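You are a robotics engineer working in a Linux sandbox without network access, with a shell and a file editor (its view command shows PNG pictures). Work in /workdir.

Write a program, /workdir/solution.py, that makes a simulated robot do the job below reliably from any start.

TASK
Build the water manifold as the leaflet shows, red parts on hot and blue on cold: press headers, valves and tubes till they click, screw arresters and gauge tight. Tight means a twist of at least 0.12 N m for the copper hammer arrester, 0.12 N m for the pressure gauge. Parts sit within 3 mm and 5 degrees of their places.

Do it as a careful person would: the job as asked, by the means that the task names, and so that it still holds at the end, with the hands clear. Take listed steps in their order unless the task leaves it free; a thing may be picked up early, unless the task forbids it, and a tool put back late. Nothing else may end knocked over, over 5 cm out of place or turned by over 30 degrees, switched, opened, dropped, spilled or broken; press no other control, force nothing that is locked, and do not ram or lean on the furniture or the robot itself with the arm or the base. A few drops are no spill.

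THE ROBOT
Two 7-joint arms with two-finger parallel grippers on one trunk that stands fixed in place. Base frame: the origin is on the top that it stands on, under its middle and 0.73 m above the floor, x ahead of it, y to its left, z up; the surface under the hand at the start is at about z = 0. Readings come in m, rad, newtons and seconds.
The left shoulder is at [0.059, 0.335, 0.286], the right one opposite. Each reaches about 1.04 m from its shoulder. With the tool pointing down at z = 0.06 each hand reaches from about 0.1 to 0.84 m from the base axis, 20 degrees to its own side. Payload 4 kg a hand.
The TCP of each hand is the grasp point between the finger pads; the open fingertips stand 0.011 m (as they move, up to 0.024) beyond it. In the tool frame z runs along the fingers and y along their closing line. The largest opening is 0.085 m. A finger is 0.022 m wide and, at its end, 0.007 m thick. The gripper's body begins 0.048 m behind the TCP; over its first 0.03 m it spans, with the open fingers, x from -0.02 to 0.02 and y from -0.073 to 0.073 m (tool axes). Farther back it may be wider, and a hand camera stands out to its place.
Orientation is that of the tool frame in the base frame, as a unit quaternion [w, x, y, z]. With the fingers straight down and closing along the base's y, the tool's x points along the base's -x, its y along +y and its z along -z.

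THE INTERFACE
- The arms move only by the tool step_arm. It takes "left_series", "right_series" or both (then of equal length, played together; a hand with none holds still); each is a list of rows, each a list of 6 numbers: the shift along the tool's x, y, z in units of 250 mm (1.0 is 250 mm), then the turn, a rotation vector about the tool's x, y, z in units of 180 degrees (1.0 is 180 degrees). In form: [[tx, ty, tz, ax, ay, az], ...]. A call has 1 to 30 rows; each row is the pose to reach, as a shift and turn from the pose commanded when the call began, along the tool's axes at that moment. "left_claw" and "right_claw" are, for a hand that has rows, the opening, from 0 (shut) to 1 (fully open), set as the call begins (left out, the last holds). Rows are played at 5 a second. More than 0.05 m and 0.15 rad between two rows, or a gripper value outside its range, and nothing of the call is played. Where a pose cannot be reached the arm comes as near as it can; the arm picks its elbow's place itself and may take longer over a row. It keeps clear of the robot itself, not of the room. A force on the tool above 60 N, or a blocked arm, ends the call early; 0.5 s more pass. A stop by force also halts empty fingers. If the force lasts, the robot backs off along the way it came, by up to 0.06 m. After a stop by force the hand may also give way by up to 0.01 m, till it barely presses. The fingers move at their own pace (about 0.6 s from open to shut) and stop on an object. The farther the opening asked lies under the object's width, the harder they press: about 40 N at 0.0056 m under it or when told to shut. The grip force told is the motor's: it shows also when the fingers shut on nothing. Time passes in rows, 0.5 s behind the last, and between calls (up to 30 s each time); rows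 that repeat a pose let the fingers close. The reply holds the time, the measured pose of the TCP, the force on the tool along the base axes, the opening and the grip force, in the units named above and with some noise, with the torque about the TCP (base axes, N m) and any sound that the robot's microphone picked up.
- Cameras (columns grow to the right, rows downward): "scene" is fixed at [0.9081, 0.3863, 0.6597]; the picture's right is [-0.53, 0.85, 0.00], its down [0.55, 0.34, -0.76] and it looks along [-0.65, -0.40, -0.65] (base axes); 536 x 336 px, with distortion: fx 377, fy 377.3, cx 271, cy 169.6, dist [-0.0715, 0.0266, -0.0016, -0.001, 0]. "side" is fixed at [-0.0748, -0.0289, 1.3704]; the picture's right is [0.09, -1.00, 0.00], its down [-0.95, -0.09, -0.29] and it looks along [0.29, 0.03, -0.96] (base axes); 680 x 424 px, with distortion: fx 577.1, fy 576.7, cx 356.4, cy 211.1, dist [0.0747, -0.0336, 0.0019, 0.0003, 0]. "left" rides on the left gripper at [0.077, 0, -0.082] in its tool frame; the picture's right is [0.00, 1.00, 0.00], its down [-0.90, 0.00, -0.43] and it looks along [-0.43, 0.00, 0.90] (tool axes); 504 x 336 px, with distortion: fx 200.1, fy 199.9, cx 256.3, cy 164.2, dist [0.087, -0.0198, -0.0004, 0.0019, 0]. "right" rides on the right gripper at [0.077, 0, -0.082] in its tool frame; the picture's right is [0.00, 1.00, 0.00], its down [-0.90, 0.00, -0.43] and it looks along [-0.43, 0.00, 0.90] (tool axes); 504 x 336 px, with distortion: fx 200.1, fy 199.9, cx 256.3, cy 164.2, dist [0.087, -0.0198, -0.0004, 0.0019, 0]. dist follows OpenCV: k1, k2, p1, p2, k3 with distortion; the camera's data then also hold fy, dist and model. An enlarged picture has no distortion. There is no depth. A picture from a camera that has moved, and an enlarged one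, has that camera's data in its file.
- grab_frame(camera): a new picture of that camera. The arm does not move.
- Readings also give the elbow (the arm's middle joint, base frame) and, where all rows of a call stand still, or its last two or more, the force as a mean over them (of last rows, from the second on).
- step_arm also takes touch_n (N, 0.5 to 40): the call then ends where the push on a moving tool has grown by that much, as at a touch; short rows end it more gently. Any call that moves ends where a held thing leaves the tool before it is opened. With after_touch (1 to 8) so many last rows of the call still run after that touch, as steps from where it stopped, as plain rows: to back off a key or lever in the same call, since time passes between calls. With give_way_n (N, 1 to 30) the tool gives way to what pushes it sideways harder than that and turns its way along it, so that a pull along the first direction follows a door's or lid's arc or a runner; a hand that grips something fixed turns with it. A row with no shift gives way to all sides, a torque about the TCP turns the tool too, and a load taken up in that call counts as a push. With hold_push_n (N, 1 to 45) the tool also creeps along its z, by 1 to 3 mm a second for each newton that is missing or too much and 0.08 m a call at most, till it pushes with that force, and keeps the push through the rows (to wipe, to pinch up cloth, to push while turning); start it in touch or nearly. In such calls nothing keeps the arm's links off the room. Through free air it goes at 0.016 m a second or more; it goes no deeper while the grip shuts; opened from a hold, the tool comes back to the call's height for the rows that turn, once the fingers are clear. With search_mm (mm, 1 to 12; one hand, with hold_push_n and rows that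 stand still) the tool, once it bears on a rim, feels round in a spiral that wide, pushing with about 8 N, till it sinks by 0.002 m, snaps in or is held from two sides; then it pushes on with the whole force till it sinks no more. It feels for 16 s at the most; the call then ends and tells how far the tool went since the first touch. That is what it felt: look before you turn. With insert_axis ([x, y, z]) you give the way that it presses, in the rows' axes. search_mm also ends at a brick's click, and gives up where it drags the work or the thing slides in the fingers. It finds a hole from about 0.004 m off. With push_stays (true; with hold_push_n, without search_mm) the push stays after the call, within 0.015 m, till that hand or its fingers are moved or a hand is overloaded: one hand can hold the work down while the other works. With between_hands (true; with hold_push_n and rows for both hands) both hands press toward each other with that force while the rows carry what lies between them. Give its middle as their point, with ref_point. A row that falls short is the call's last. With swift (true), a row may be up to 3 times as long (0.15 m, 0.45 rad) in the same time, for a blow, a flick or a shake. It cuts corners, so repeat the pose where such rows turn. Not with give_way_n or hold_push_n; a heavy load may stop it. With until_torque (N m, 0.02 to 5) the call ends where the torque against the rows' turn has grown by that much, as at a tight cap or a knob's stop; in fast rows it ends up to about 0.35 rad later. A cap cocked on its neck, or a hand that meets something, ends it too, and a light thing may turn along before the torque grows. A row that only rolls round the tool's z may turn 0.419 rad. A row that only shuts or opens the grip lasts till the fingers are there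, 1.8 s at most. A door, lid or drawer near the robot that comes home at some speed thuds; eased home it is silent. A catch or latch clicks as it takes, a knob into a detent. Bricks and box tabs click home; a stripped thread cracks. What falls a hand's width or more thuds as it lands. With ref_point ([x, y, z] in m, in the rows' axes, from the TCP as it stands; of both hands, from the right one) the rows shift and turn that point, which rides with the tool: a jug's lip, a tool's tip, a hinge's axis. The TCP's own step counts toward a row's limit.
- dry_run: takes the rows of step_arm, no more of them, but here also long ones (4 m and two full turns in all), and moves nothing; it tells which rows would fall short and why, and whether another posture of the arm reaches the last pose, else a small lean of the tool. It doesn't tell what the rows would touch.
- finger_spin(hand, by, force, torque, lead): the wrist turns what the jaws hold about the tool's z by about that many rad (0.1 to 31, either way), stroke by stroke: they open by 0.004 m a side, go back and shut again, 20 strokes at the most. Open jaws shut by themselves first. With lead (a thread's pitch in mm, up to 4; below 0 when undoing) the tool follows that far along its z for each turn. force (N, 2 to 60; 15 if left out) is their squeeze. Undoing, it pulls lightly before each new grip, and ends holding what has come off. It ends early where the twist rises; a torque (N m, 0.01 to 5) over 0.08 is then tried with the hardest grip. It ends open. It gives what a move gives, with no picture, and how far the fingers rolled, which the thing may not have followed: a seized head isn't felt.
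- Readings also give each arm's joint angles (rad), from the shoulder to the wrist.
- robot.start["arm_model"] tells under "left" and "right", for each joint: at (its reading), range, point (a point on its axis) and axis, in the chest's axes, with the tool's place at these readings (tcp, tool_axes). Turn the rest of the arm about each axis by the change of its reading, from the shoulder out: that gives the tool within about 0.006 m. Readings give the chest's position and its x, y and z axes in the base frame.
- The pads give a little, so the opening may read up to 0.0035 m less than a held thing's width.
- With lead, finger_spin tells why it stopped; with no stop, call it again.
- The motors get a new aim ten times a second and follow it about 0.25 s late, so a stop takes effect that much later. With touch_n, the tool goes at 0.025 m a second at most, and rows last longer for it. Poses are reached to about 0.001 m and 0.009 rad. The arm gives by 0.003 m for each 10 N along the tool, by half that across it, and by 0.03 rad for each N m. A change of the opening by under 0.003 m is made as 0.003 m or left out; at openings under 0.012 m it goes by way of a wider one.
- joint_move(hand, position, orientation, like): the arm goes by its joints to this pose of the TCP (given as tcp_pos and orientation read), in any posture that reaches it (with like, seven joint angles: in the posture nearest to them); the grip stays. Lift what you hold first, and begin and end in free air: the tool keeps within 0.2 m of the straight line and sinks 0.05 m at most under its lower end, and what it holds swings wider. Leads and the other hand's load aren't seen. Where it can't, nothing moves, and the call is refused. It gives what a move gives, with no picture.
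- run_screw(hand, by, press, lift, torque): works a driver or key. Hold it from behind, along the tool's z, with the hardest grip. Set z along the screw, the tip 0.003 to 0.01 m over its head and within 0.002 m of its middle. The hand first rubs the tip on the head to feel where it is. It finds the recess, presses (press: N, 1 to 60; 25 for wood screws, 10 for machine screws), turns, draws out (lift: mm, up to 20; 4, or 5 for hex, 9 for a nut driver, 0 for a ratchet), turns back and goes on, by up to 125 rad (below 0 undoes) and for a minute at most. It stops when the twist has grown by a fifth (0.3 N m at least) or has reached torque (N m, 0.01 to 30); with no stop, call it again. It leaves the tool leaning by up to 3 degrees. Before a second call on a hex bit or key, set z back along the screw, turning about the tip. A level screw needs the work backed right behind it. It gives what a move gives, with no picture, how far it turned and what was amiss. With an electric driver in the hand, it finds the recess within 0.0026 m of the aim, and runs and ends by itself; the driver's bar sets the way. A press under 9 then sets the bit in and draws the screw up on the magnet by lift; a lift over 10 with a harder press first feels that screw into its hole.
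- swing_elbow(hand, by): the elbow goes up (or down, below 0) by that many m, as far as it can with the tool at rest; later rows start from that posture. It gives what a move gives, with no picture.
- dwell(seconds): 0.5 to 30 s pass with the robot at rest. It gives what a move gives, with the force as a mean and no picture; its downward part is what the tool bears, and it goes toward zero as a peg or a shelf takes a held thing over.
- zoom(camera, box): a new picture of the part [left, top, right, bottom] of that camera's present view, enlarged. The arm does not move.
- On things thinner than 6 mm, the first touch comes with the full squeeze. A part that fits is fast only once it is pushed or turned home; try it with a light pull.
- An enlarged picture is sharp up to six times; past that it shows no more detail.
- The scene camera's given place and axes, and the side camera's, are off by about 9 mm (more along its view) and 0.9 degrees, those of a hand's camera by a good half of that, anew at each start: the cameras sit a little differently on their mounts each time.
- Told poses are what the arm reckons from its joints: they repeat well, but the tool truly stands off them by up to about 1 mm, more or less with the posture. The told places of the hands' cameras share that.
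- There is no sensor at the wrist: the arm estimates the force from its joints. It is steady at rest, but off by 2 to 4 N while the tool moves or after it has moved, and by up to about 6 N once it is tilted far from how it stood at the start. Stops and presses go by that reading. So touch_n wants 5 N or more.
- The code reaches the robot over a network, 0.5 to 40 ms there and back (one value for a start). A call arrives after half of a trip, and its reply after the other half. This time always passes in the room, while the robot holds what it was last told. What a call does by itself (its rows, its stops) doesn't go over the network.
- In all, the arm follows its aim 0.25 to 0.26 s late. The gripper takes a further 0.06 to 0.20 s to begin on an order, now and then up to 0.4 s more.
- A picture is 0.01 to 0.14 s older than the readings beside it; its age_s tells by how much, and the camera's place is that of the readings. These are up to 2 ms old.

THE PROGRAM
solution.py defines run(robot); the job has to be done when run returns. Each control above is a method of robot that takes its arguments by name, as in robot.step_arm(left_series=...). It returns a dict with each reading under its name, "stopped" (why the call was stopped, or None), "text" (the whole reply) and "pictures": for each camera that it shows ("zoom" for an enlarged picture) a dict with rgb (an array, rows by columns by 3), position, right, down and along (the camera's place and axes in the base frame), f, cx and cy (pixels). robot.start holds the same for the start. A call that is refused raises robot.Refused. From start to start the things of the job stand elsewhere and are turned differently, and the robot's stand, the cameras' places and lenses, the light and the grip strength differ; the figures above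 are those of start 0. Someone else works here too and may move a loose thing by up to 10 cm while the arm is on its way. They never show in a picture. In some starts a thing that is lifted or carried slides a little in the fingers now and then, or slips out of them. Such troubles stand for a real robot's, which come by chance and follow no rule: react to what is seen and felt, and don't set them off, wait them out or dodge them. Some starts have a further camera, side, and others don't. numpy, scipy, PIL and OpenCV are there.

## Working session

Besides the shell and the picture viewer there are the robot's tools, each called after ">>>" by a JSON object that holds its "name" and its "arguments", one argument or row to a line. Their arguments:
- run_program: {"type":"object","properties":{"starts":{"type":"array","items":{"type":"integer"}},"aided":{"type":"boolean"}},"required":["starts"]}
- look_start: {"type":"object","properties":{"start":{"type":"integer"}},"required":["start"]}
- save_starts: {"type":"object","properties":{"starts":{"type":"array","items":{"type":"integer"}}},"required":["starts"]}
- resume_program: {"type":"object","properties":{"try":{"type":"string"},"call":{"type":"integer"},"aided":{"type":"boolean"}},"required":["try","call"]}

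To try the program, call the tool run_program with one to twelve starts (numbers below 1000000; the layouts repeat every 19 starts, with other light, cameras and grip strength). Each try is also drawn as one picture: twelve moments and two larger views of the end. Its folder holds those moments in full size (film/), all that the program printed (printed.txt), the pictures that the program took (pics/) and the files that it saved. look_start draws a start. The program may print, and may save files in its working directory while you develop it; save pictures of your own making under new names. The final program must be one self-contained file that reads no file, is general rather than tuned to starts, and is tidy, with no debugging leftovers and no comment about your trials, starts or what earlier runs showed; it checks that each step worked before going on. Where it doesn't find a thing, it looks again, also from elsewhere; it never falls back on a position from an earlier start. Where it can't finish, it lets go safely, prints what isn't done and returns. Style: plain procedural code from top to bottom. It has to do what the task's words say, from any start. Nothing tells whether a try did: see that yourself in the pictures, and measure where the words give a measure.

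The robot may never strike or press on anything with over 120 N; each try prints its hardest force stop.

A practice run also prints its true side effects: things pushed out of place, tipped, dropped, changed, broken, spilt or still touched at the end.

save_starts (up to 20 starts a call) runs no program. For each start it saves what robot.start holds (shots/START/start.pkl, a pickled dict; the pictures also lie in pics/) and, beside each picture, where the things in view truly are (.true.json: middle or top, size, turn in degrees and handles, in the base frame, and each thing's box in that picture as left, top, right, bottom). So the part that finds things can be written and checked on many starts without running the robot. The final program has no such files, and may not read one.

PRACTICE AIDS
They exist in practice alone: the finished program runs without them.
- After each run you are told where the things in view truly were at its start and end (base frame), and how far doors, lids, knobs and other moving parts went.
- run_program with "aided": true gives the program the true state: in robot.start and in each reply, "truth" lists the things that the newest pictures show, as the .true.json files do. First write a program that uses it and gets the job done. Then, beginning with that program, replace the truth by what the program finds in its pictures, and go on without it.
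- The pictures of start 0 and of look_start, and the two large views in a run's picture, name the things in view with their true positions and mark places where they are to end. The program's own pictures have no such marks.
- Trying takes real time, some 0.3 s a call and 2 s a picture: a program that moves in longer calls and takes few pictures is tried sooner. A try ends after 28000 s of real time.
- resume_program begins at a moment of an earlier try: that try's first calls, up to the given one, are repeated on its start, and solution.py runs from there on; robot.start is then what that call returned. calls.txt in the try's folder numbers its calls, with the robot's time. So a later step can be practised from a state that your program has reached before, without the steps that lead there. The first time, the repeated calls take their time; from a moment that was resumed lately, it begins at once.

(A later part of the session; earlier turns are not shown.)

```bash
cd /workdir && sed -n 480,960p solution.py
```

```text
        raise Trouble(f"the {hand} hand met something on its way")


def travel(hand, pose, load=None, then=None):
    """Go to a pose by a clear way. The load is a held part; then is a pose to be reached from there in a straight line."""
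    balls = gripper_balls(reading(hand, "gripper_width"))
    if load is not None:
        balls = np.r_[balls, as_balls(apply(inv(load["hold"]), load["shape"]["skin"]), 0.004)]
    things = others(load) + [other_arm(hand)]
    options, cost = postures(hand, np.array([pose, pose if then is None else then]))
    cost = cost.sum(0) + 0.4 * np.abs(options[0] - reading(hand, "joint angles")).max(1)
    choices, refusals = [k for k in np.argsort(cost)[:6] if np.isfinite(cost[k])], 0
    while choices:
        choice = choices.pop(0)
        start, goal = reading(hand, "joint angles"), options[0, choice]
        path = find_way(hand, start, goal, balls, things, load is not None, min(refusals, 2))
        if not path:
            continue
        if not np.array_equal(path[0], start):
            glide(hand, forward(hand, path[0])[0] @ inv(forward(hand, start)[0]) @ aim(hand), balls, things)
        try:
            for here, there in zip(path, path[1:]):
                go_to_posture(hand, here, there, pose if np.array_equal(there, goal) else None)
        except state["robot"].Refused:
            refusals += 1
            choices += [choice] * (refusals < 4)
            continue
        if not np.array_equal(path[-1], goal):
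            glide(hand, pose, balls, things)
        return
    raise Trouble(f"no clear way for the {hand} arm")


def park(hand):
    """Fold an arm away to its own side."""
    joints = np.array([1.2 * SIDE[hand], 0.0, 0.0, 1.55, 0.0, 1.59, 0.0]) * JOINT_SIGNS[hand]
    pose = forward(hand, joints)[0]
    if norm(tool(hand)[:3, 3] - pose[:3, 3]) > 0.03:
        travel(hand, pose)


# ---------------------------------------------------------------- seeing

def ramp(value, low, high):
    return np.clip((value - low) / (high - low), 0, 1)


def colour_maps(rgb):
    """How well each pixel fits each material, after balancing the colours on the grey of the table."""
    pixels = rgb.reshape(-1, 3)[::7] + 1
    grey = np.ones(3)
    for tolerance in (0.3, 0.15):
        balanced = pixels / grey
        pale = (np.ptp(balanced, axis=1) < tolerance * balanced.max(1)) & (pixels.max(1) > 70)
        if pale.mean() > 0.03:
            grey = np.median(pixels[pale] / pixels[pale].mean(1, keepdims=True), axis=0)
    level = np.percentile(pixels[pale].mean(1), 60) if pale.mean() > 0.03 else 160
    hue, saturation, value = cv2.split(cv2.cvtColor((rgb / (grey * level)).astype(np.float32), cv2.COLOR_RGB2HSV))
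    hue = np.where(hue > 300, hue - 360, hue)
    lit = ramp(value, 0.08, 0.2)
    around = cv2.resize(cv2.medianBlur((value[::6, ::6] * 120).clip(0, 255).astype(np.uint8), 21), value.shape[::-1]) / 120
    white = ramp(value / np.maximum(around, 0.9), 1.03, 1.15) * ramp(saturation, 0.25, 0.12)
    return dict(red=ramp(hue, -30, -18) * ramp(hue, 15, 9) * ramp(saturation, 0.25, 0.45) * lit,
                copper=ramp(hue, 7, 13) * ramp(hue, 34, 28) * ramp(saturation, 0.3, 0.55) * lit,
                brass=ramp(hue, 24, 31) * ramp(hue, 68, 58) * ramp(saturation, 0.35, 0.65) * lit,
                wood=ramp(hue, 20, 28) * ramp(hue, 62, 52) * ramp(saturation, 0.12, 0.22) * ramp(saturation, 0.85, 0.65),
                blue=ramp(hue, 190, 205) * ramp(hue, 255, 240) * ramp(saturation, 0.2, 0.4) * lit,
                dark=ramp(value, 0.7, 0.45) * ramp(saturation * value, 0.2, 0.1),
                white=white, dim=1 - white)


def prepare(hand, tool_pose, width, shot):
    rgb = cv2.GaussianBlur(shot["rgb"].astype(np.float32), (0, 0), 0.8)
    picture = dict(hand=hand, tool=tool_pose, rgb=rgb, f=shot["f"], centre=np.array([shot["cx"], shot["cy"]]),
                   size=np.array(rgb.shape[1::-1]), fingers=gripper_thing(tool_pose, width),
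                   colours={colour: (255 * fits).astype(np.uint8) for colour, fits in colour_maps(rgb).items()})
    covered = np.zeros(rgb.shape[:2], np.uint8)
    for piece in picture["fingers"]["shape"]["solids"]:
        outline = cv2.convexHull(project(picture, apply(tool_pose, piece["points"])).astype(np.int32))
        cv2.fillConvexPoly(covered, outline, 1)
    picture["free"] = np.pad(covered[1:-1, 1:-1] == 0, 1)
    return picture


def take(hand, box):
    shot = call("zoom", camera=hand, box=[int(v) for v in box])["pictures"]["zoom"]
    return prepare(hand, tool(hand), float(reading(hand, "gripper_width")), shot)


def take_of(hand, points):
    """An enlarged picture that holds the points."""
    lens = state["robot"].start["pictures"][hand]
    local = apply(inv(tool(hand) @ state["mount"][hand]), points)
    flat = np.clip(local[:, :2] / np.maximum(local[:, 2:], 0.02), -1.3, 1.3)
    square = (flat ** 2).sum(1, keepdims=True)
    pixels = flat * (1 + lens["dist"][0] * square + lens["dist"][1] * square ** 2) * lens["f"] + [lens["cx"], lens["cy"]]
    size = np.array(lens["rgb"].shape[1::-1])
    half = size / 2 * np.clip(((np.ptp(pixels, axis=0) + 30) / size).max(), 0.2, 1)
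    centre = np.clip((pixels.max(0) + pixels.min(0)) / 2, half, size - half)
    return take(hand, np.r_[centre - half, centre + half].round())


def camera(picture):
    return picture["tool"] @ state["mount"][picture["hand"]]


def project(picture, points):
    pose = camera(picture)
    local = (points - pose[:3, 3]) @ pose[:3, :3]
    return local[..., :2] / np.maximum(local[..., 2:], 0.005) * picture["f"] + picture["centre"]


def pixel_index(picture, points):
    pixels = np.clip(project(picture, points) + 0.5, 0, picture["size"] - 1).astype(int)
    return pixels[..., 1], pixels[..., 0]


def first_hit(origin, rays, things):
    """For each ray, in lengths of the ray, where it first meets one of the things, and the colour there."""
    depth, colour = np.full(len(rays), np.inf), np.full(len(rays), "", object)
    unit = rays / norm(rays, axis=1, keepdims=True)
    for item in things:
        start, local = apply(inv(item["pose"]), origin[None])[0], unit @ item["pose"][:3, :3]
        for piece in item["shape"]["solids"]:
            to_centre = piece["centre"] - start
            near = np.flatnonzero(to_centre @ to_centre - (local @ to_centre) ** 2 < piece["half"] @ piece["half"])
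            if len(near):
                slope = local[near] @ piece["planes"][:, :3].T + 1e-12
                reach = -(piece["planes"][:, :3] @ start + piece["planes"][:, 3]) / slope
                enter, leave = np.where(slope < 0, reach, 0).max(1), np.where(slope > 0, reach, np.inf).min(1)
                hit = (enter < leave) & (enter < depth[near]) & (enter > 0)
                depth[near[hit]], colour[near[hit]] = enter[hit], piece["colour"] or "other"
    return depth / norm(rays, axis=1), colour


def note_known(pictures, things):
    """Note for the pixels of each picture how far off the known things are there, and how much of each colour they explain."""
    for picture in pictures:
        pose, (width, height) = camera(picture), picture["size"]
        pixels = np.stack(np.meshgrid(np.arange(1, width, 3), np.arange(1, height, 3)), -1)
        rays = as_balls((pixels.reshape(-1, 2) - picture["centre"]) / picture["f"], 1) @ pose[:3, :3].T
        depth, label = (values.reshape(pixels.shape[:2]) for values in first_hit(pose[:3, 3], rays / norm(rays, axis=1)[:, None], things))
        picture["depth"], picture["fresh"] = depth, {}
        for colour, fits in picture["colours"].items():
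            usual = np.zeros(label.shape, np.float32)
            for known in set(label.ravel()) - {"", "other"} if colour != "dim" else ():
                usual[label == known] = 1 if known == colour else fits[1::3, 1::3][label == known].mean() / 255
            picture["fresh"][colour] = (1 - 0.6 * cv2.dilate(usual, np.ones((3, 3)))) / 255


def evidence(picture, points, colour):
    """How well the picture shows this colour at the points, and whether they are in sight."""
    rows, columns = pixel_index(picture, points)
    open_ = picture["depth"][rows // 3, columns // 3] > norm(points - camera(picture)[:3, 3], axis=-1) - 0.006
    return picture["colours"][colour][rows, columns] * picture["fresh"][colour][rows // 3, columns // 3], picture["free"][rows, columns] & open_


SIGHTS = slants(150)[:, :3, 2]


@functools.lru_cache(None)
def looks(name):
    """For each colour of a thing: points that have it, and how well each of them shows from each direction."""
    model, result = SHAPES[name], {}
    for colour in sorted({piece["colour"] for piece in model["solids"]} - {None}):
        points, normals = (values[:90] for values in spread([piece for piece in model["solids"] if piece["colour"] == colour], model["solids"]))
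        facing = SIGHTS @ normals.T
        hidden = [first_hit(sight, points - sight, [thing(name, np.eye(4))])[0] < 0.998 for sight in SIGHTS] & (facing > -0.05)
        result[colour] = points, ramp(facing, 0.2, 1) * ~((SIGHTS @ SIGHTS.T > np.cos(20 * DEG)) @ hidden)
    if name == "gauge":
        # The dial is told from other bright patches by the dimmer ring round it.
        result["dim"] = slants(45)[:, :3, 1] * 0.03 + 0.048 * Z, np.outer(np.maximum(SIGHTS[:, 2], 0), np.ones(45))
    return result


def likeness(name, poses, pictures, thin=1):
    """How well the colours in the pictures fit a thing at each of the poses, from 0 to 1."""
    model = SHAPES[name]
    centres = apply(poses, model["centre"][None])[:, 0]
    match, seen = np.zeros((2, len(poses), len(looks(name))))
    for picture in pictures:
        pixels = project(picture, centres)
        near = np.flatnonzero((np.abs(pixels - picture["size"] / 2) < picture["size"] / 2 + 3 * model["radius"] * picture["f"]).all(1))
        towards = np.einsum("nji,nj->ni", poses[near, :3, :3], camera(picture)[:3, 3] - centres[near])
        sight = (towards @ SIGHTS.T).argmax(1)
        for k, (colour, (points, shown)) in enumerate(looks(name).items()):
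            value, weight = evidence(picture, apply(poses[near], points[::thin]), colour)
            weight = weight * shown[sight, ::thin] / (towards ** 2).sum(1, keepdims=True)
            match[near, k] += (weight * value).sum(1)
            seen[near, k] += weight.sum(1)
    doubt = 0.1 * seen.mean(1, keepdims=True) + 1
    fits = np.log((match + 0.3 * doubt) / (seen + doubt) + 0.03)
    return np.exp(np.average(fits, axis=1, weights=0.25 + seen / (seen + doubt))) * (seen.sum(1) > 0)


def outline(picture, item):
    """The points of a thing's outline that a picture should show, their outward normals and the colours inside them."""
    eye, points, normals = camera(picture)[:3, 3], [], []
    for piece in item["shape"]["solids"]:
        if piece["sharp"]:
            rim = apply(item["pose"], piece["points"])
            rim = rim[cv2.convexHull(project(picture, rim).astype(np.float32), returnPoints=False)[:, 0]]
            sides = np.roll(rim, -1, 0) - rim
            marks = np.r_[0, np.cumsum(norm(sides, axis=1))]
            at = np.arange(0, marks[-1], 0.0015 + marks[-1] / 300)
            k = np.searchsorted(marks, at, "right") - 1
            points.append(rim[k] + sides[k] * ((at - marks[k]) / np.diff(marks)[k])[:, None])
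            normal = np.cross(sides[k], points[-1] - eye)
            normals.append(normal / norm(normal, axis=1, keepdims=True) * np.sign((normal * (points[-1] - rim.mean(0))).sum(1))[:, None])
    points, normals = np.concatenate(points), np.concatenate(normals)
    keep = (np.abs(project(picture, points) - picture["size"] / 2) < picture["size"] / 2 - 5).all(1)
    points, normals = points[keep], normals[keep]
    if not len(points):
        return points, normals, np.zeros(0, object)
    near = [other for other in others(item) if "name" in item and
            norm(middle(other) - middle(item)) < other["shape"]["radius"] + item["shape"]["radius"] + 0.08]
    scene = [item, picture["fingers"]] + near
    inner_depth, inner = first_hit(eye, points - 0.0003 * normals - eye, scene)
    outer_depth, outer = first_hit(eye, points + 0.0012 * normals - eye, scene)
    slack = 0.005 / norm(points - eye, axis=1)
    keep = (inner_depth > 1 - slack) & (outer_depth > 1 - slack / 2) & (inner != outer)
    return points[keep], normals[keep], inner[keep]


def outline_edges(picture, item, reach):
    """Find in the picture the edges along a thing's outline: its points, their outward normals and how far off each is."""
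    eye, (points, normals, inner) = camera(picture)[:3, 3], outline(picture, item)
    if not len(points):
        return points, normals, np.zeros(0)
    pixel = np.median(norm(points - eye, axis=1)) / picture["f"]
    offsets = np.arange(-int(2 * reach / pixel) - 5, int(2 * reach / pixel) + 6) * pixel / 2
    line = project(picture, points[:, None] + offsets[:, None] * normals[:, None]).astype(np.float32)
    values = cv2.remap(picture["rgb"], line[..., 0], line[..., 1], cv2.INTER_LINEAR)
    contrast = norm(values[:, 4:] - values[:, :-4], axis=2)
    for colour in set(inner) & set(picture["colours"]):
        mine = inner == colour
        fits = cv2.remap(picture["colours"][colour], line[mine, :, 0], line[mine, :, 1], cv2.INTER_LINEAR) / 255
        contrast[mine] *= 0.5 + np.clip(cv2.blur(fits[:, :-4] - fits[:, 4:], (5, 1)), -0.2, 0.5)
    offsets = offsets[2:-2]
    best = (contrast * np.exp(-0.5 * (offsets / (reach + pixel)) ** 2))[:, 1:-1].argmax(1) + 1
    before, peak, after = (contrast[np.arange(len(best)), best + k] for k in (-1, 0, 1))
    refined = offsets[best] + pixel / 2 * np.clip((after - before) / np.maximum(4 * peak - 2 * before - 2 * after, 1e-6), -1, 1)
    return points, normals, np.where(peak > 5, refined, np.nan)


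def outline_strength(picture, item):
    """For points along a thing's outline, how clearly an edge runs along it there, from 0 to 1."""
    points, normals, _ = outline(picture, item)
    centres = project(picture, points)
    across = project(picture, points + MM * normals) - centres
    across /= norm(across, axis=1, keepdims=True)
    line = (centres[:, None] + np.arange(-1, 1.1, 0.5)[:, None] * across[:, None]).astype(np.float32)
    if not len(line):
        return np.zeros(0)
    gx, gy = (cv2.remap(cv2.Scharr(picture["rgb"], -1, *way) / 32, line[..., 0], line[..., 1], cv2.INTER_LINEAR) for way in ((1, 0), (0, 1)))
    ax, ay = across.T[..., None, None]
    return ramp(norm(gx * ax + gy * ay, axis=2) - 1.5 * norm(gx * ay - gy * ax, axis=2), 1, 8).max(1)


def twist(frame, values):
    return frame @ shift(*values[:3]) @ turn(values[3:]) @ inv(frame)


ON_TABLE = np.array([5 * MM, 5 * MM, 0.02 * MM, 0.02 * DEG, 0.02 * DEG, 10 * DEG])
ANYHOW = np.array([4 * MM] * 3 + [8 * DEG] * 3)
MOUNT_DOUBT = np.array([4 * MM] * 3 + [1 * DEG] * 3)


def fit(items, pictures, freedom=ON_TABLE, axes=np.eye(4), reaches=(4, 2.5, 1.5, 1, 1), calibrate=False):
    """Move things till their outlines lie on the edges in the pictures; with calibrate, the cameras on their mounts too.
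    The freedom tells how far they may be off along and about the axes. Returns the share of each outline that was found."""
    frames = [shift(*middle(item) - axes[:3, 3]) @ axes for item in items]
    starts, mounts = [item["pose"] for item in items], dict(state["mount"])
    doubt = np.concatenate([freedom] * len(items) + [MOUNT_DOUBT * (1 if calibrate else 1e-4)] * 2)
    values = np.zeros(len(doubt))
    for reach in np.array(reaches) * MM:
        rows, errors, weights, found = [np.zeros((0, len(values)))], [[]], [[]], [[] for _ in items]
        pairs = [(picture, k, item) for picture in pictures for k, item in enumerate(items)]
        for picture, k, item in pairs + [(picture, None, picture["fingers"]) for picture in pictures if calibrate]:
            points, normals, offsets = outline_edges(picture, item, reach if k is not None else min(reach, 0.004))
            eye = camera(picture)
            pixel = norm(points - eye[:3, 3], axis=1) / picture["f"]
            row, m = np.zeros((len(points), len(values))), len(items) + HANDS.index(picture["hand"])
            moved = [(m, eye, -1)]
            if k is not None:
                moved.append((k, frames[k], 1))
                found[k] += list(np.abs(offsets) < 0.0005 + pixel)
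            for column, frame, sign in moved:
                lever = np.cross(points - frame[:3, 3], normals)
                row[:, 6 * column:6 * column + 6] = sign * np.c_[normals @ frame[:3, :3], lever @ frame[:3, :3]]
            good = np.isfinite(offsets)
            rows.append(row[good])
            errors.append(offsets[good])
            weights.append(min(1, 30 / max(len(points), 1)) / (0.0002 + 0.4 * pixel[good]) ** 2)
        rows, errors, weights = np.concatenate(rows), np.concatenate(errors), np.concatenate(weights)
        change = np.zeros(len(values))
        for scale in (1, 0.6, 0.4, 0.3):
            robust = weights / (1 + ((errors - rows @ change) / (scale * reach + 0.0001)) ** 2) ** 2
            change = np.linalg.solve(rows.T @ (rows * robust[:, None]) + np.diag(doubt ** -2), rows.T @ (robust * errors) - values / doubt ** 2)
        values += change
        for k, item in enumerate(items):
            item["pose"] = twist(frames[k], values[6 * k:6 * k + 6]) @ starts[k]
        for hand, correction in zip(HANDS, values[-12:].reshape(2, 6)):
            state["mount"][hand] = mounts[hand] @ twist(np.eye(4), correction) if calibrate else mounts[hand]
    return [np.sum(hits) / (len(hits) + 5) for hits in found]


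# ---------------------------------------------------------------- finding things

def resting(name, *turns):
    """A thing turned from upright and set down with its middle over the origin."""
    pose = np.linalg.multi_dot([turn(t) for t in turns] + [np.eye(4), np.eye(4)])
    centre = apply(pose, SHAPES[name]["centre"][None] * [0, 0, 1])[0]
    return shift(-centre[0], -centre[1], -apply(pose, SHAPES[name]["corners"])[:, 2].min()) @ pose


def rests(name):
    """The ways in which a thing may rest, upright first."""
    lie = Y * 90 * DEG
    others = {"header": [[lie], [-lie]], "valve": [[X * -17 * DEG, lie, Z * 90 * DEG]], "arrester": [[lie]], "tube": [[lie]],
              "gauge": [[lie], [2 * lie]]}
    return [resting(name, *turns) for turns in [[]] + others.get(name.split()[-1], [])]


ROUND = ("gauge", "arrester", "tube")
END_OVER_END = {"valve": shift(z=0.06) @ turn(X * np.pi), "tube": shift(z=0.09) @ turn(X * np.pi)}
# The points by which each thing is first spotted, and their colours (None: the thing's own red or blue).
MARKS = {"board": [((-43, 107, 25), "red")], "rack": [((0, 0, 80), None)], "header": [((0, 0, 42), "copper")],
         "gauge": [((0, 0, 48), "white"), ((0, 0, 8), "brass")], "valve": [((0, 0, 30), "brass"), ((21.5, 0, 30), None)],
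         "arrester": [((0, 0, 55), "copper")], "tube": [((0, 0, 45), None)]}


def marks(name):
    own, kind = name.split()[0], name.split()[-1]
    return [(np.add(point, Y * PORTS[own][-2] if kind == "header" else 0) * MM, colour or own) for point, colour in MARKS[kind]]


def leeway(name, poses, things, thin=1):
    """How far a thing at each of the poses is from the table and the other things; below zero it overlaps them."""
    balls = place_balls(poses, as_balls(SHAPES[name]["skin"][::-thin]))
    return np.minimum(clearance(balls, things), balls[..., 2].min(1))


def marked(cells, colour, pictures, things, most):
    """Those of the cells in free space where the pictures agree best on the colour."""
    match, seen = np.zeros((2, len(cells)))
    for picture in pictures:
        strength, weight = evidence(picture, cells, colour)
        match, seen = match + strength * weight, seen + weight
    agreed = match / (seen + 0.3)
    keep = np.flatnonzero(agreed > 0.35)
    keep = keep[clearance(as_balls(cells[keep, None]), things) > 0.003]
    return cells[keep[np.argsort(-agreed[keep])[:most]]]


def put_at(cells, turns, point):
    """The turns, each moved so that its point lies in each of the cells."""
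    poses = np.tile(turns, (len(cells), 1, 1))
    poses[:, :3, 3] += (cells[:, None] - apply(turns, point[None])[:, 0]).reshape(-1, 3)
    return poses


def resting_poses(name, pictures, spots, things):
    """For each way of resting, the poses in which a thing has its mark over one of the spots."""
    (point, colour), poses = marks(name)[0], []
    for k, rest in enumerate(rests(name)):
        cells = marked(spots + apply(rest, point[None])[0, 2] * Z, colour, pictures, things, 1500)
        count = 1 if k == 0 and name.split()[-1] in ROUND else int(12 + 600 * SHAPES[name]["radius"])
        poses.append(put_at(cells, yaws(count) @ rest, point))
    return poses


def fallen_poses(name, pictures, spots, things):
    """For each of its marks, poses in which a thing may have come to lie anyhow, on or against other things."""
    cells = (spots[:, None] + np.arange(0.007, 0.09, 0.005)[:, None] * Z).reshape(-1, 3)
    count, rolls = (500, 1) if name.split()[-1] in ROUND else (200, 14)
    turns = (slants(count)[:, None] @ yaws(rolls)).reshape(-1, 4, 4)
    return [put_at(marked(cells, colour, pictures, things, 700 // (rolls + 2) * 2), turns, point) for point, colour in marks(name)]


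def lowness(name, poses):
    """How likely a fallen thing is to have stayed that high above the table or the board, from 0 to 1."""
    centres = apply(poses, SHAPES[name]["centre"][None])
    floor = np.where(clearance(as_balls(centres * [1, 1, 0] + 0.012 * Z), [state["board"]]) < 0.005, 0.0155, 0)
    least = min(apply(rest, SHAPES[name]["centre"][None])[0, 2] for rest in rests(name))
    return np.exp(-np.maximum(centres[:, 0, 2] - floor - least - 0.006, 0) / 0.08)


def search(name, poses, pictures, things, freedom, most):
    """The likeliest of the poses that rest on something and are clear of the known things, polished, the best first."""
    model = SHAPES[name]
    for thin, count in ((15, 20000), (3, 2000)):
        scores = np.concatenate([likeness(name, poses[i:i + 20000], pictures, thin) for i in range(0, len(poses), 20000)] + [[]])
        scores = scores * lowness(name, poses) if freedom is ANYHOW and len(poses) else scores
        poses = poses[np.argsort(-scores)[:min(count, (scores > 0.3).sum())]]
        gap = leeway(name, poses, things, thin // 3) if len(poses) else np.zeros(0)
        poses = poses[(gap > -0.005) & (gap < 0.003 + thin / 2000)]
    found = []
    while len(poses) and len(found) < most:
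        found.append(polish(name, poses[0], pictures, things, freedom))
        ends = apply(poses, model["centre"] + 0.6 * model["radius"] * (Z[None] if name.split()[-1] in ROUND else np.eye(3)))
        poses = poses[norm(ends - ends[0], axis=2).max(1) > 0.4 * min(model["radius"], 0.05)]
    return sorted(found, key=lambda pair: -pair[0])


def polish(name, pose, pictures, things, freedom):
    steps = np.diag(np.r_[1, 1, 1, np.full(3, 1 / SHAPES[name]["radius"])])[freedom > MM]
    steps = np.r_[np.zeros((1, 6)), steps, -steps]
    steps = np.unique((steps[:, None] + steps).reshape(-1, 6), axis=0)
    for size in (0.002, 0.002, 0.001, 0.0007):
        frame = shift(*apply(pose, SHAPES[name]["centre"][None])[0])
        trials = np.array([twist(frame, size * values) @ pose for values in steps])
        scores = likeness(name, trials, pictures) + 50 * np.minimum(leeway(name, trials, things, 2) + 0.0015, 0)
        pose = trials[scores.argmax()]
    return scores.max(), pose


def rate(name, candidates, pictures, freedom):
    """Things at the candidates' poses, each rated by both its colours and its outline, the best first."""
    rated = []
    for score, pose in candidates:
        if score > 0.4:
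            item = dict(thing(name, pose), perched=freedom is ANYHOW)
            fit([item], pictures, freedom, reaches=(5, 3, 2, 1))
            strength = np.concatenate([outline_strength(picture, item) for picture in pictures])
            score = likeness(name, item["pose"][None], pictures)[0]
            item["rating"] = score * strength.sum() / (len(strength) + 30) * (lowness(name, item["pose"][None])[0] if perched(item) else 1)
            rated.append(item)
    return sorted(rated, key=lambda item: -item["rating"])


def detect(name, count, pictures, spots, least, freedom=ON_TABLE):
    """Up to so many new things of this name over the spots, rated at least that well."""
    things, found, candidates = others(None), [], []
    note_known(pictures, things)
    for poses in (resting_poses if freedom is ON_TABLE else fallen_poses)(name, pictures, spots, things):
        candidates += search(name, poses, pictures, things, freedom, 20 if freedom is ANYHOW else 2 * count + 4)
    for item in rate(name, candidates, pictures, freedom):
        gap = leeway(name, item["pose"][None], things + found)[0]
        if len(found) < count and item["rating"] > least and abs(gap) < 0.005:
            found.append(item)
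    return found


def grid(low, high, spacing=0.005):
    return np.array([(x, y, 0.0) for x in np.arange(low[0], high[0], spacing) for y in np.arange(low[1], high[1], spacing)])


def table_spots(spacing=0.005):
    """Points on the bare table top round the board."""
    spots = apply(state["board"]["pose"], grid(*TABLE, spacing))
    fixed = [item for item in state["things"] if not item.get("loose")]
    return spots[clearance(as_balls(spots[:, None] + 0.012 * Z), fixed) > 0]


def view(hand, point, distance, used):
    """Look at a point from above, facing otherwise than in the used poses. Returns the pictures, none if it can't be done."""
    turns = np.concatenate([yaws(18) @ turn(Y * pitch * DEG) @ DOWN for pitch in (0, -15, -30)])
    eyes = turns @ state["mount"][hand]
    poses = turns.copy()
    poses[:, :3, 3] = point - distance * eyes[:, :3, :3] @ [0, -0.26, 0.966] - eyes[:, :3, 3]
    joints, cost = postures(hand, poses)
    cost = (cost + 0.3 * np.abs(joints - reading(hand, "joint angles")).max(-1)).min(1) + 8 * (1 + poses[:, 2, 2])
    cost += sum(np.maximum(poses[:, :3, 0] @ pose[:3, 0], 0) for pose in used)
    cost[clearance(place_balls(poses, gripper_balls(0.085)), others(None)) < 0.035] = np.inf
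    if cost.min() > 8:
        return []
    try:
        park(other_hand(hand))
        travel(hand, poses[cost.argmin()])
    except Trouble:
        return []
    used.append(poses[cost.argmin()])
    return [take(hand, (0, 0, 290, 193)), take(hand, (214, 0, 504, 193))]


def find_board():
    """Look for the board from high up, keeping above all that may stand on the table."""
    unknown = dict(pose=np.eye(4), shape=shape(block((150, 900), (-900, 900), (0, 280))))
    pictures = []
    for hand, y in (("left", 0.05), ("left", 0.4), ("left", 0.22), ("right", -0.2), ("left", 0.65), ("right", -0.5)):
```

```bash
cd /workdir && sed -n 960,1360p solution.py
```

```text
    for hand, y in (("left", 0.05), ("left", 0.4), ("left", 0.22), ("right", -0.2), ("left", 0.65), ("right", -0.5)):
        state["things"].append(unknown)
        pictures += view(hand, np.array([0.3, y, 0]), 0.5, [p["tool"] for p in pictures])
        state["things"].pop()
        note_known(pictures, others(None))
        poses = resting_poses("board", pictures, grid((0.05, -0.7), (0.65, 0.9)), others(None))[0] if pictures else np.zeros((0, 4, 4))
        for score, pose in search("board", poses, pictures, others(None), ON_TABLE, 4)[:1]:
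            board = thing("board", pose)
            in_sight = np.any([picture["free"][pixel_index(picture, apply(pose, board["shape"]["skin"]))] for picture in pictures], axis=0)
            if score > 0.62 and in_sight.mean() > 0.85 and fit([board], pictures, reaches=(12, 8, 5, 3))[0] > 0.3:
                return board
    raise Trouble("the board was not found")


def find_leaflet(pictures):
    """The leaflet leans behind the board, somewhere along it; it is found by its outline."""
    places = grid((-0.005, -0.12), (0.006, 0.12), 0.005)
    leaflets = [thing("leaflet", state["board"]["pose"] @ shift(*place) @ LEAFLET_PLACE) for place in places]
    leaflets.sort(key=lambda item: -sum(outline_strength(picture, item).sum() for picture in pictures))
    return max(leaflets[:4], key=lambda item: fit([item], pictures, reaches=(8, 5, 3, 2))[0])


# Rounds of looking: from how far, at which places, and how well a sighting has to be rated after each.
SURVEY_VIEWS = ((0.36, ((0, 0.05), (0.2, 0.26), (0, 0.32), (-0.2, 0.32), (-0.14, 0.1), (0.14, 0.1)), 0.42),
                (0.3, ((0.26, 0.35), (0.17, 0.15), (0, 0.42), (-0.25, 0.4), (-0.22, 0.15)), 0.34),
                (0.27, ((0.3, 0.25), (0.12, 0.3), (0, 0.22), (-0.12, 0.25), (-0.1, 0.44), (-0.16, 0.04)), 0.2))


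def look_at(points, distance):
    """Pictures of the points, each facing another way, by the hand that is at work or else by the other."""
    pictures, used = [], []
    for point in points:
        for hand in sorted(HANDS, key=lambda hand: hand != state.get("hand")):
            if more := view(hand, point, distance, used):
                pictures, state["hand"] = pictures + more, hand
                break
    return pictures


def look_round(distance, places):
    """Pictures of places round the board (x, y in its frame), each by the hand on that side, else by the other."""
    pictures, left_over = [], []
    for hand in HANDS:
        used = []
        for x, y in left_over + [(x, y * SIDE[hand]) for x, y in places]:
            more = view(hand, apply(state["board"]["pose"], np.array([[x, y, 0]]))[0], distance, used)
            left_over = left_over + [(x, y)] * (not more and hand == "left")
            pictures += more
        pictures.append(take(hand, (60, 130, 444, 336)))
    return pictures


def survey():
    """Find all the things, and from the same pictures how the hand cameras sit on their mounts."""
    state["board"] = board = find_board()
    state["things"] += [board, thing("neighbours", board["pose"])]
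    unknown = [dict(pose=board["pose"], shape=shape(block((-300, 400), (-500, 400), (0, 105)))),
               dict(pose=board["pose"] @ LEAFLET_PLACE, shape=shape(block((-10, 150), (-300, 300), (0, 308))))]
    wanted = {"red rack": 1, "blue rack": 1, "arrester": 2, "blue header": 1, "red header": 1, "red valve": 3, "blue valve": 3, "gauge": 1}
    pictures, found = [], [board]
    for number, (distance, places, least) in enumerate(SURVEY_VIEWS):
        state["things"] += unknown
        pictures += look_round(distance, places)
        del state["things"][-len(unknown):]
        fit(found, pictures, reaches=(2.5, 1.5, 1) if number else (12, 8, 5, 3, 2, 1.5), calibrate=True)
        if not number:
            state["things"].append(find_leaflet(pictures))
        for bar in (0.5, least):
            for name in [name for name in wanted if wanted[name]]:
                for item in detect(name, wanted[name], pictures, table_spots(), bar):
                    item["loose"] = item["kind"] != "rack"
                    state["things"].append(item)
                    found.append(item)
                    wanted[name] -= 1
            fit(found, pictures, reaches=(2.5, 1.5, 1), calibrate=True)
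        if not any(wanted.values()):
            break
    for rack in [item for item in found if item["kind"] == "rack"]:
        rack["shape"] = SHAPES["rack"]
        state["things"] += [dict(thing(rack["name"].replace("rack", "tube"), rack["pose"] @ shift(x * MM, 0, 0.006)), loose=True)
                            for x in RACK_SLOTS]


# ---------------------------------------------------------------- choosing a grasp

SCREWED = ("gauge", "arrester")
# Grasps from above: the point between the pads (mm), the width, the headings of the tool (degrees), and a cost.
TOP_GRASPS = {
    "header": [((0, y, z), 30, (90, 270), abs(y) / 40 + (z - 24) / 8) for y in (0, -12, 12, -25, 25) for z in (24, 30)],
    "valve": [((0, 0, 44), 25.4, (0, 180), 5), ((6.25, 0, 32), 37.9, (90, 270), 0)],
    "arrester": [((0, 0, 85), 26.9, range(0, 360, 30), 0)],
    "gauge": [((0, 0, 38), 48, range(0, 360, 15), 0)],
    "tube": [((0, 0, z), 16, range(0, 360, 30), (z - 58) / 20) for z in (58, 75)],
}
# Grasps across a lying part: the point between the pads, the width, the line that they have to close along, and a cost.
SIDE_GRASPS = {
    "valve": [((6.25, 0, z), 37.9, X, abs(z - 30) / 12) for z in (30, 20, 40)] + [((0, 0, z), 25.4, Y, 1.5) for z in (14, 46)]
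             + [((0, 0, z), 25.4, None, 5) for z in (-1, 61)],
    "arrester": [((0, 0, z), 26.9, None, abs(z - 58) / 25) for z in (58, 70, 45, 84, 30)] + [((0, 0, 5), 23, None, 4)],
    "tube": [((0, 0, z), 16, None, abs(z - 50) / 25) for z in (50, 65, 35, 80, 12)],
    "gauge": [((0, 0, 38), 48, None, 0), ((0, 0, 7), 23, None, 2)],
}
NO_PLAN = dict(cost=np.inf)


def upright(part):
    return part["pose"][2, 2] > 0.98


def upside_down(part):
    return part["pose"][2, 2] < -0.98


def perched(part):
    return part.get("perched", False)


def pinch(frame, width, depth):
    """The tool pointing down the frame's z, with the frame's origin that deep between the fingers."""
    return frame @ DOWN @ shift(z=depth - fingertip(width))


def lying_frame(part):
    """Axes along a lying part, level across it, and upward."""
    axis = part["pose"][:3, 2]
    across = np.cross(Z, axis) / norm(np.cross(Z, axis))
    frame = np.eye(4)
    frame[:3, :3] = np.c_[axis, across, np.cross(axis, across)]
    return frame


def top_grasps(part, pose):
    return [(pinch(pose @ shift(*np.multiply(point, MM)) @ turn(Z * heading * DEG) @ turn(Y * lean * DEG), width * MM, 0.01),
             width * MM, cost + abs(lean) / 5)
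            for point, width, headings, cost in TOP_GRASPS[part["kind"]] for heading in headings for lean in (0, -8, 8, -16, 16)]


def side_grasps(part):
    """Grasps across a part that lies or leans. A header is taken by a stub, or by the hexagon under it."""
    kind, pose, ways = part["kind"], part["pose"], []
    frame, floor = lying_frame(part), corners(part)[:, 2].min()
    places = SIDE_GRASPS.get(kind) or [((0, y, 49), 18.5, Y, abs(y) / 30) for y in PORTS[part["name"].split()[0]][-3:-1]]
    for (place, width, line, cost), tilt, roll in itertools.product(places, range(-90, 91, 10), (0, -12, 12, -22, 22, -35, 35)):
        point, axes = apply(pose, np.array([place]) * MM)[0], frame @ turn(X * roll * DEG) @ turn(Y * tilt * DEG)
        askew = line is not None and abs(axes[:3, 1] @ pose[:3, :3] @ line) < 0.935
        if axes[2, 2] < 0.45 or askew or kind == "header" and (tilt < 0 or roll):
            continue
        depth = min((point[2] - floor - 0.0022 - np.abs(axes[2, :2]) @ [0.011, width * MM / 2 + 0.011]) / axes[2, 2], 0.008)
        for less, heading in itertools.product((0, 0.005) if perched(part) else (0,), (0, np.pi)):
            if depth - less > (0.0012 if roll or less else -0.003):
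                ways.append((pinch(shift(*point) @ axes @ turn(Z * heading), width * MM, depth - less), width * MM, cost + abs(roll) / 8 + 200 * less))
    if kind == "valve":
        centre = shift(*pose[:3, 3] + 0.03 * pose[:3, 2]) @ frame
        ways += [(pinch(centre @ turn(X * roll * DEG) @ shift(y=aside) @ turn(Z * heading * DEG), 0.06, depth), 0.06, 1 + (depth < 0) + 200 * abs(aside))
                 for heading in (90, 270) for roll in (0, -8, 8, -16, 16, -30, 30) for depth in (0.005, -0.004) for aside in (0, -0.006, 0.006)]
    return ways


def grasps(part):
    """Ways to take a part as it rests: the tool's pose, the width and a cost."""
    kind, pose = part["kind"], part["pose"]
    if upright(part):
        return top_grasps(part, pose)
    if not upside_down(part):
        return side_grasps(part)
    point, width = SIDE_GRASPS[kind][0][:2]
    centre = pose @ shift(*np.multiply(point, MM)) @ DOWN
    ways = [(pinch(centre @ turn(Z * heading * DEG) @ turn(Y * lean * DEG), width * MM, depth), width * MM, 0)
            for heading in range(90, 450, 180 if kind == "valve" else 30) for lean in (-55, -40, 40, 55) for depth in (0.006, -0.004)]
    return ways + (top_grasps(part, pose @ END_OVER_END[kind]) if kind in END_OVER_END else [])


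def pose_costs(hand, poses, width, things):
    """For each tool pose: what it costs to come down to it, the posture there, and how wide the fingers may open."""
    costs, joints, openings = np.full(len(poses), np.inf), np.zeros((len(poses), 7)), np.zeros(len(poses))
    shut = clearance(place_balls(poses, gripper_balls(width)), things)
    some = np.flatnonzero(shut > 0.0012)
    if len(some):
        options, cost = postures(hand, np.r_[poses[some], shift(z=0.05) @ poses[some]])
        cost = (cost[:len(some)] + cost[len(some):]) / 2
        reached = np.isfinite(cost).any(1)
        some, options, cost = some[reached], options[:len(some)][reached], cost[reached]
    if len(some):
        best = np.argsort(cost, axis=1)[:, :4]
        options, cost = np.take_along_axis(options, best[..., None], 1), np.take_along_axis(cost, best, 1)
        cost[clearance(forward(hand, options)[1][..., [0, 1, 4, 5, 6], :], things) < 0.005] = np.inf
        gaps = np.minimum(shut[some], [clearance(place_balls(poses[some], gripper_balls(width + extra)), things) for extra in (0.014, 0.007)])
        gaps = np.minimum(gaps, clearance(place_balls(shift(z=0.04) @ poses[some], gripper_balls(width + 0.007)), things))
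        tight = np.where(gaps > 0.0012, np.maximum(0.006 - gaps, 0) ** 2 / 0.002 ** 2, np.inf) + [[0], [1.2]]
        costs[some], joints[some] = cost.min(1) + tight.min(0), options[np.arange(len(some)), cost.argmin(1)]
        openings[some] = width + np.where(tight.argmin(0), 0.007, 0.014)
    return costs, joints, openings


def by_width(ways):
    for width in sorted({way[1] for way in ways}):
        yield width, [np.array(column) for column in zip(*[way for way in ways if way[1] == width])]


def ease(part, things):
    """The cost of the easiest grasp of a part among these things."""
    return min((costs + pose_costs(hand, poses, width, things)[0]).min() for width, (poses, _, costs) in by_width(grasps(part)) for hand in HANDS)


def plan(part, goals, goal_costs, steepest):
    """The best hand, grasp and goal for moving a part, with the tool no further than so steep from upright at the goal."""
    things, best = others(part), NO_PLAN
    goals, goal_costs = goals[np.isfinite(goal_costs)], goal_costs[np.isfinite(goal_costs)]
    ways = [(pose, width, cost, inv(part["pose"]) @ pose) for pose, width, cost in grasps(part)]
    ways = [way for way in ways if len(goals) and (goals[0] @ way[3])[2, 2] < -np.cos(steepest)]
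    for hand, (width, (poses, _, costs, holds)) in itertools.product(HANDS, by_width(ways)):
        pick_costs, pick_joints, openings = pose_costs(hand, poses, width, things)
        costs = costs + pick_costs + (2 + poses[:, 2, 2] + (goals[0] @ holds)[:, 2, 2]) ** 2 + 0.7 * (hand != state.get("hand", hand))
        costs += [4 * sum(hand == h and np.abs(hold - old).max() < 0.02 for h, old in part.get("tried", [])) for hold in holds]
        for k in np.argsort(costs)[:12 + 150 // len(goals)]:
            if costs[k] + goal_costs.min() < best["cost"]:
                place_costs, joints, releases = pose_costs(hand, goals @ holds[k], width, things)
                total = costs[k] + goal_costs + place_costs + 0.2 * np.abs(joints - pick_joints[k]).max(1)
                if total.min() < best["cost"]:
                    best = dict(cost=total.min(), hand=hand, hold=holds[k], grasp=poses[k], width=width, opening=openings[k],
                                goal=goals[total.argmin()], release=releases[total.argmin()], aim="table")
    return best


def plan_mounting(part, target):
    goals = target @ yaws(12 if part["kind"] in ROUND else 1)
    return dict(plan(part, goals, np.zeros(len(goals)), (3 if part["kind"] in SCREWED else 20) * DEG), aim="place")


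def free_places(part, rest, target):
    """Poses on free spots of the table that a hand can also reach the part's place on the board from, and their costs."""
    things, spots = others(part), table_spots(0.03)
    ring = np.concatenate([yaws(12)[:, :3, 0] * radius for radius in (0.015, 0.035, 0.06)]) + 0.012 * Z
    spots = spots[clearance(as_balls(spots[:, None] + ring), things) > 0.004]
    spots = spots[on_table(spots, 0.08)]
    costs = []
    for hand in HANDS:
        down = postures(hand, np.array([shift(*spot + 0.08 * Z) @ DOWN @ turn(Z * np.pi) for spot in spots]))[1].min(1)
        leaning = [pinch(target @ shift(z=0.06) @ turn(Z * a * DEG) @ turn(Y * 10 * DEG), 0.03, 0) for a in range(0, 360, 45)]
        costs.append(down + postures(hand, np.array(leaning))[1].min())
    room = clearance(as_balls(spots[:, None] + 0.16 * Z, 0.15), things)
    costs = np.min(costs, axis=0) + 3 * norm(spots - target[:3, 3], axis=1) + 3 * norm(spots - middle(part), axis=1) - 20 * np.minimum(room, 0)
    poses, pose_cost = [np.zeros((0, 4, 4))], []
    while len(poses) < 8 and np.isfinite(costs).any():
        spot = spots[costs.argmin()]
        poses.append(shift(*spot) @ yaws(18) @ rest)
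        pose_cost += [costs.min()] * 18
        costs = np.where(norm(spots - spot, axis=1) < 0.085, np.inf, costs)
    poses = np.concatenate(poses)
    return poses, np.where(room_at(part, shift(z=0.01) @ poses) > 0.012, pose_cost, np.inf)


def room_at(part, poses):
    return clearance(place_balls(poses, as_balls(part["shape"]["skin"])), others(part))


def plan_standing(part, target):
    return plan(part, *free_places(part, np.eye(4), target), 72 * DEG)


def all_rests(part):
    return [rest @ flip for rest in rests(part["name"]) for flip in (np.eye(4), END_OVER_END.get(part["kind"])) if flip is not None]


def as_it_rests(part):
    """The rest that is nearest to a part's pose; if none is near, the part is only laid level and left to roll."""
    rest = max(all_rests(part), key=lambda pose: pose[2, :3] @ part["pose"][2, :3])
    return rest if rest[2, :3] @ part["pose"][2, :3] > 0.85 else resting(part["name"], rotvec(inv(lying_frame(part)) @ part["pose"]))


def plan_lying(part, target, rest):
    """Lay a part where a hand that leans toward its top can take it to stand it up."""
    goals, costs = free_places(part, rest, target)
    holds = [(cost, inv(rest) @ pose, width) for pose, width, cost in grasps(dict(part, pose=rest))]
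    holds = sorted([way for way in holds if -0.8 < way[1][2, 2] < -0.45], key=lambda way: way[0])[:6]
    later = [pose_costs(hand, goals @ hold, width, others(part))[0] for hand in HANDS for _, hold, width in holds]
    return plan(part, goals, costs + np.min(later, axis=0), 60 * DEG) if later else NO_PLAN


def plan_shifting(part, target):
    return plan_lying(part, target, as_it_rests(part))


def plan_laying(part, target):
    rolls = yaws(12)[:6 if part["kind"] in ROUND else 1]
    options = [plan_lying(part, target, rest @ roll) for rest in all_rests(part) if abs(rest[2, 2]) < 0.7 for roll in rolls]
    return min(options, key=lambda option: option["cost"])


def plan_fetching(part, target):
    """Bring a part out into the open as it rests; each time to another spot and facing another way."""
    goals, costs = free_places(part, as_it_rests(part), target)
    return plan(part, goals, costs + np.random.default_rng(len(part["detours"])).uniform(0, 3, len(costs)), 50 * DEG)


def plan_pushing(part, _):
    """Push a lying part along or across its length with the shut fingers, to where there is room to take it."""
    things, best = others(part), NO_PLAN
    leans = np.array([turn(X * a * DEG) @ turn(Y * b * DEG) @ turn(Z * c * DEG) @ DOWN
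                      for a in (0, -20, 20, -35, 35) for b in (0, -20, 20, -35, 35) for c in range(0, 360, 90)])
    fingers = apply(leans, gripper_balls(0)[:FINGER_POINTS, :3])
    for frame, distance in itertools.product(lying_frame(part) @ turn(Y * np.arcsin(part["pose"][2, 2])) @ yaws(4), (0.018, 0.035, 0.06, 0.1, 0.16, 0.23)):
        way = frame[:3, 0] * distance
        if room_at(part, np.array([shift(*way * k / 4) @ part["pose"] for k in np.arange(0.25, 4.1, 0.25)])).min() < -0.002 or not on_table(middle(part)[None] + way, 0.05)[0]:
            continue
        rear = (corners(part) - middle(part)) @ frame[:3, 0]
        for height, hand in itertools.product((0.004, 0.0175), HANDS):
            lowest = fingers[..., 2].min(1)
            front = np.where(fingers[..., 2] < lowest[:, None] + 0.025 - height, fingers[..., 0], -1).max(1)
            starts = shift(*middle(part)[:2]) @ frame @ leans
            starts[:, :3, 3] += np.outer(rear.min() - 0.004 - front, frame[:3, 0]) + np.outer(height - lowest, Z)
            tips = apply(starts, np.array([[0, 0, fingertip(0)]]))[:, 0]
            starts[:, :3, 3] -= np.outer((tips - middle(part)) @ frame[:3, 1], frame[:3, 1])
            costs = 6 * (1 + starts[:, 2, 2]) + 20 * distance + 100 * height + pose_costs(hand, starts, 0, things + [part])[0]
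            for k in np.arange(distance, 0, -0.03) / distance:
                costs[costs < best["cost"]] += pose_costs(hand, shift(*k * way) @ starts[costs < best["cost"]], 0, things)[0] * 0.015 / distance
            if costs.min() < best["cost"]:
                later = ease(dict(part, pose=shift(*way) @ part["pose"]), things)
                if costs.min() + later < best["cost"]:
                    best = dict(cost=costs.min() + later, hand=hand, grasp=starts[costs.argmin()], way=way,
                                goal=shift(*way) @ part["pose"], aim="push")
    return best


def plan_move(part, target):
    """The next move for a part: onto its place, else upright onto a free spot, else to where it can be stood up."""
    if upright(part):
        planners = (plan_mounting, 0), (plan_standing, 7)
    elif upside_down(part):
        planners = (plan_laying, 0), (plan_fetching, 7)
    else:
        planners = (plan_standing, 0), (plan_shifting, 5), (plan_pushing, 8), (plan_fetching, 12)
    best, detours = NO_PLAN, part.setdefault("detours", [])
    for planner, extra in planners:
        extra *= 1 + 0.6 * detours.count(planner.__name__)
        if best["cost"] > extra + 4:
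            option = planner(part, target)
            best = min(best, dict(option, cost=option["cost"] + extra, by=planner.__name__), key=lambda choice: choice["cost"])
    detours.append(best.get("by"))
    return best


# ---------------------------------------------------------------- handling the parts

# Heights (m) of a part's foot over its place: where it meets the rim of what takes it, and where it bears before going home.
RIM = {"header": 0.0163, "gauge": 0.01, "arrester": 0.01, "valve": 0.017, "tube": 0.017}
BEARS = {"header": 0.0015, "gauge": 0.006, "arrester": 0.006, "valve": 0.0012, "tube": 0.0012}


def lower(hand, pose, beyond=0.0):
    """Go down gently to a pose, or a little beyond, till something is touched. Returns how high above the pose the tool ended."""
    height = np.inf
    while True:
        stopped = move(hand, shift(z=-beyond) @ pose, touch_n=8)["stopped"]
        before, height = height, tool(hand)[2, 3] - pose[2, 3]
        if not stopped or height < 0.002 or height > before - 0.0015:
            return height


def headroom(pose, width, part):
    """How far a hand at this pose has to rise to have its fingers well above the part."""
    return corners(part)[:, 2].max() + 0.02 - apply(pose, gripper_balls(width)[:FINGER_POINTS, :3])[:, 2].min()


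def lift_clear(hand, part):
    for _ in range(2):
        height = headroom(tool(hand), float(reading(hand, "gripper_width")), part)
        if height > 0.004:
            rise(hand, height, stride=0.012)


def centre_on_hub(gauge, picture):
    """The rim of the dial glints, so an upright gauge is placed by the black hub of its needle. Returns how dark that is."""
    offsets = grid((-0.007, -0.007), (0.007, 0.007), 0.0002)
    rings = (gauge["pose"][:3, 3] + 0.0485 * Z + offsets)[:, None] + 0.0014 * yaws(12)[:, :3, 0]
    brightness = picture["rgb"][..., 0][pixel_index(picture, rings)].mean(1)
    gauge["pose"] = shift(*offsets[brightness.argmin()]) @ gauge["pose"]
    return 1 - brightness.min() / (np.median(brightness) + 1)


def measure(hand, part):
    """Correct a resting part's pose from a close picture. Returns whether it was there."""
    picture, before = take_of(hand, corners(part)), part["pose"]
    if part["kind"] == "gauge" and upright(part):
        share = centre_on_hub(part, picture)
    else:
        share = fit([part], [picture], ANYHOW / 4 if perched(part) else ON_TABLE, reaches=(6, 4, 2.5, 1.5, 1))[0]
    note_known([picture], others(part))
    score = likeness(part["name"], part["pose"][None], [picture])[0]
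    least_share, least_score = (0.35, 0.22) if part.pop("just_found", False) else (0.58, 0.3)
    if share < least_share or score < least_score:
        part["pose"] = before
    return part["pose"] is not before


def recognise(part, pictures, spots, least):
    """The best sighting of a lost part: back in the hole or on the seat where it last was, on the table, or lying anyhow."""
    name, bare = part["name"], spots[clearance(as_balls(spots[:, None] + 0.012 * Z), others(None)) > 0]
    found = detect(name, 1, pictures, bare, least)
    found += rate(name, [polish(name, home, pictures, [], ON_TABLE) for home in part.get("homes", [])], pictures, ON_TABLE)
    if max([item["rating"] for item in found] + [0]) < 0.5:
```

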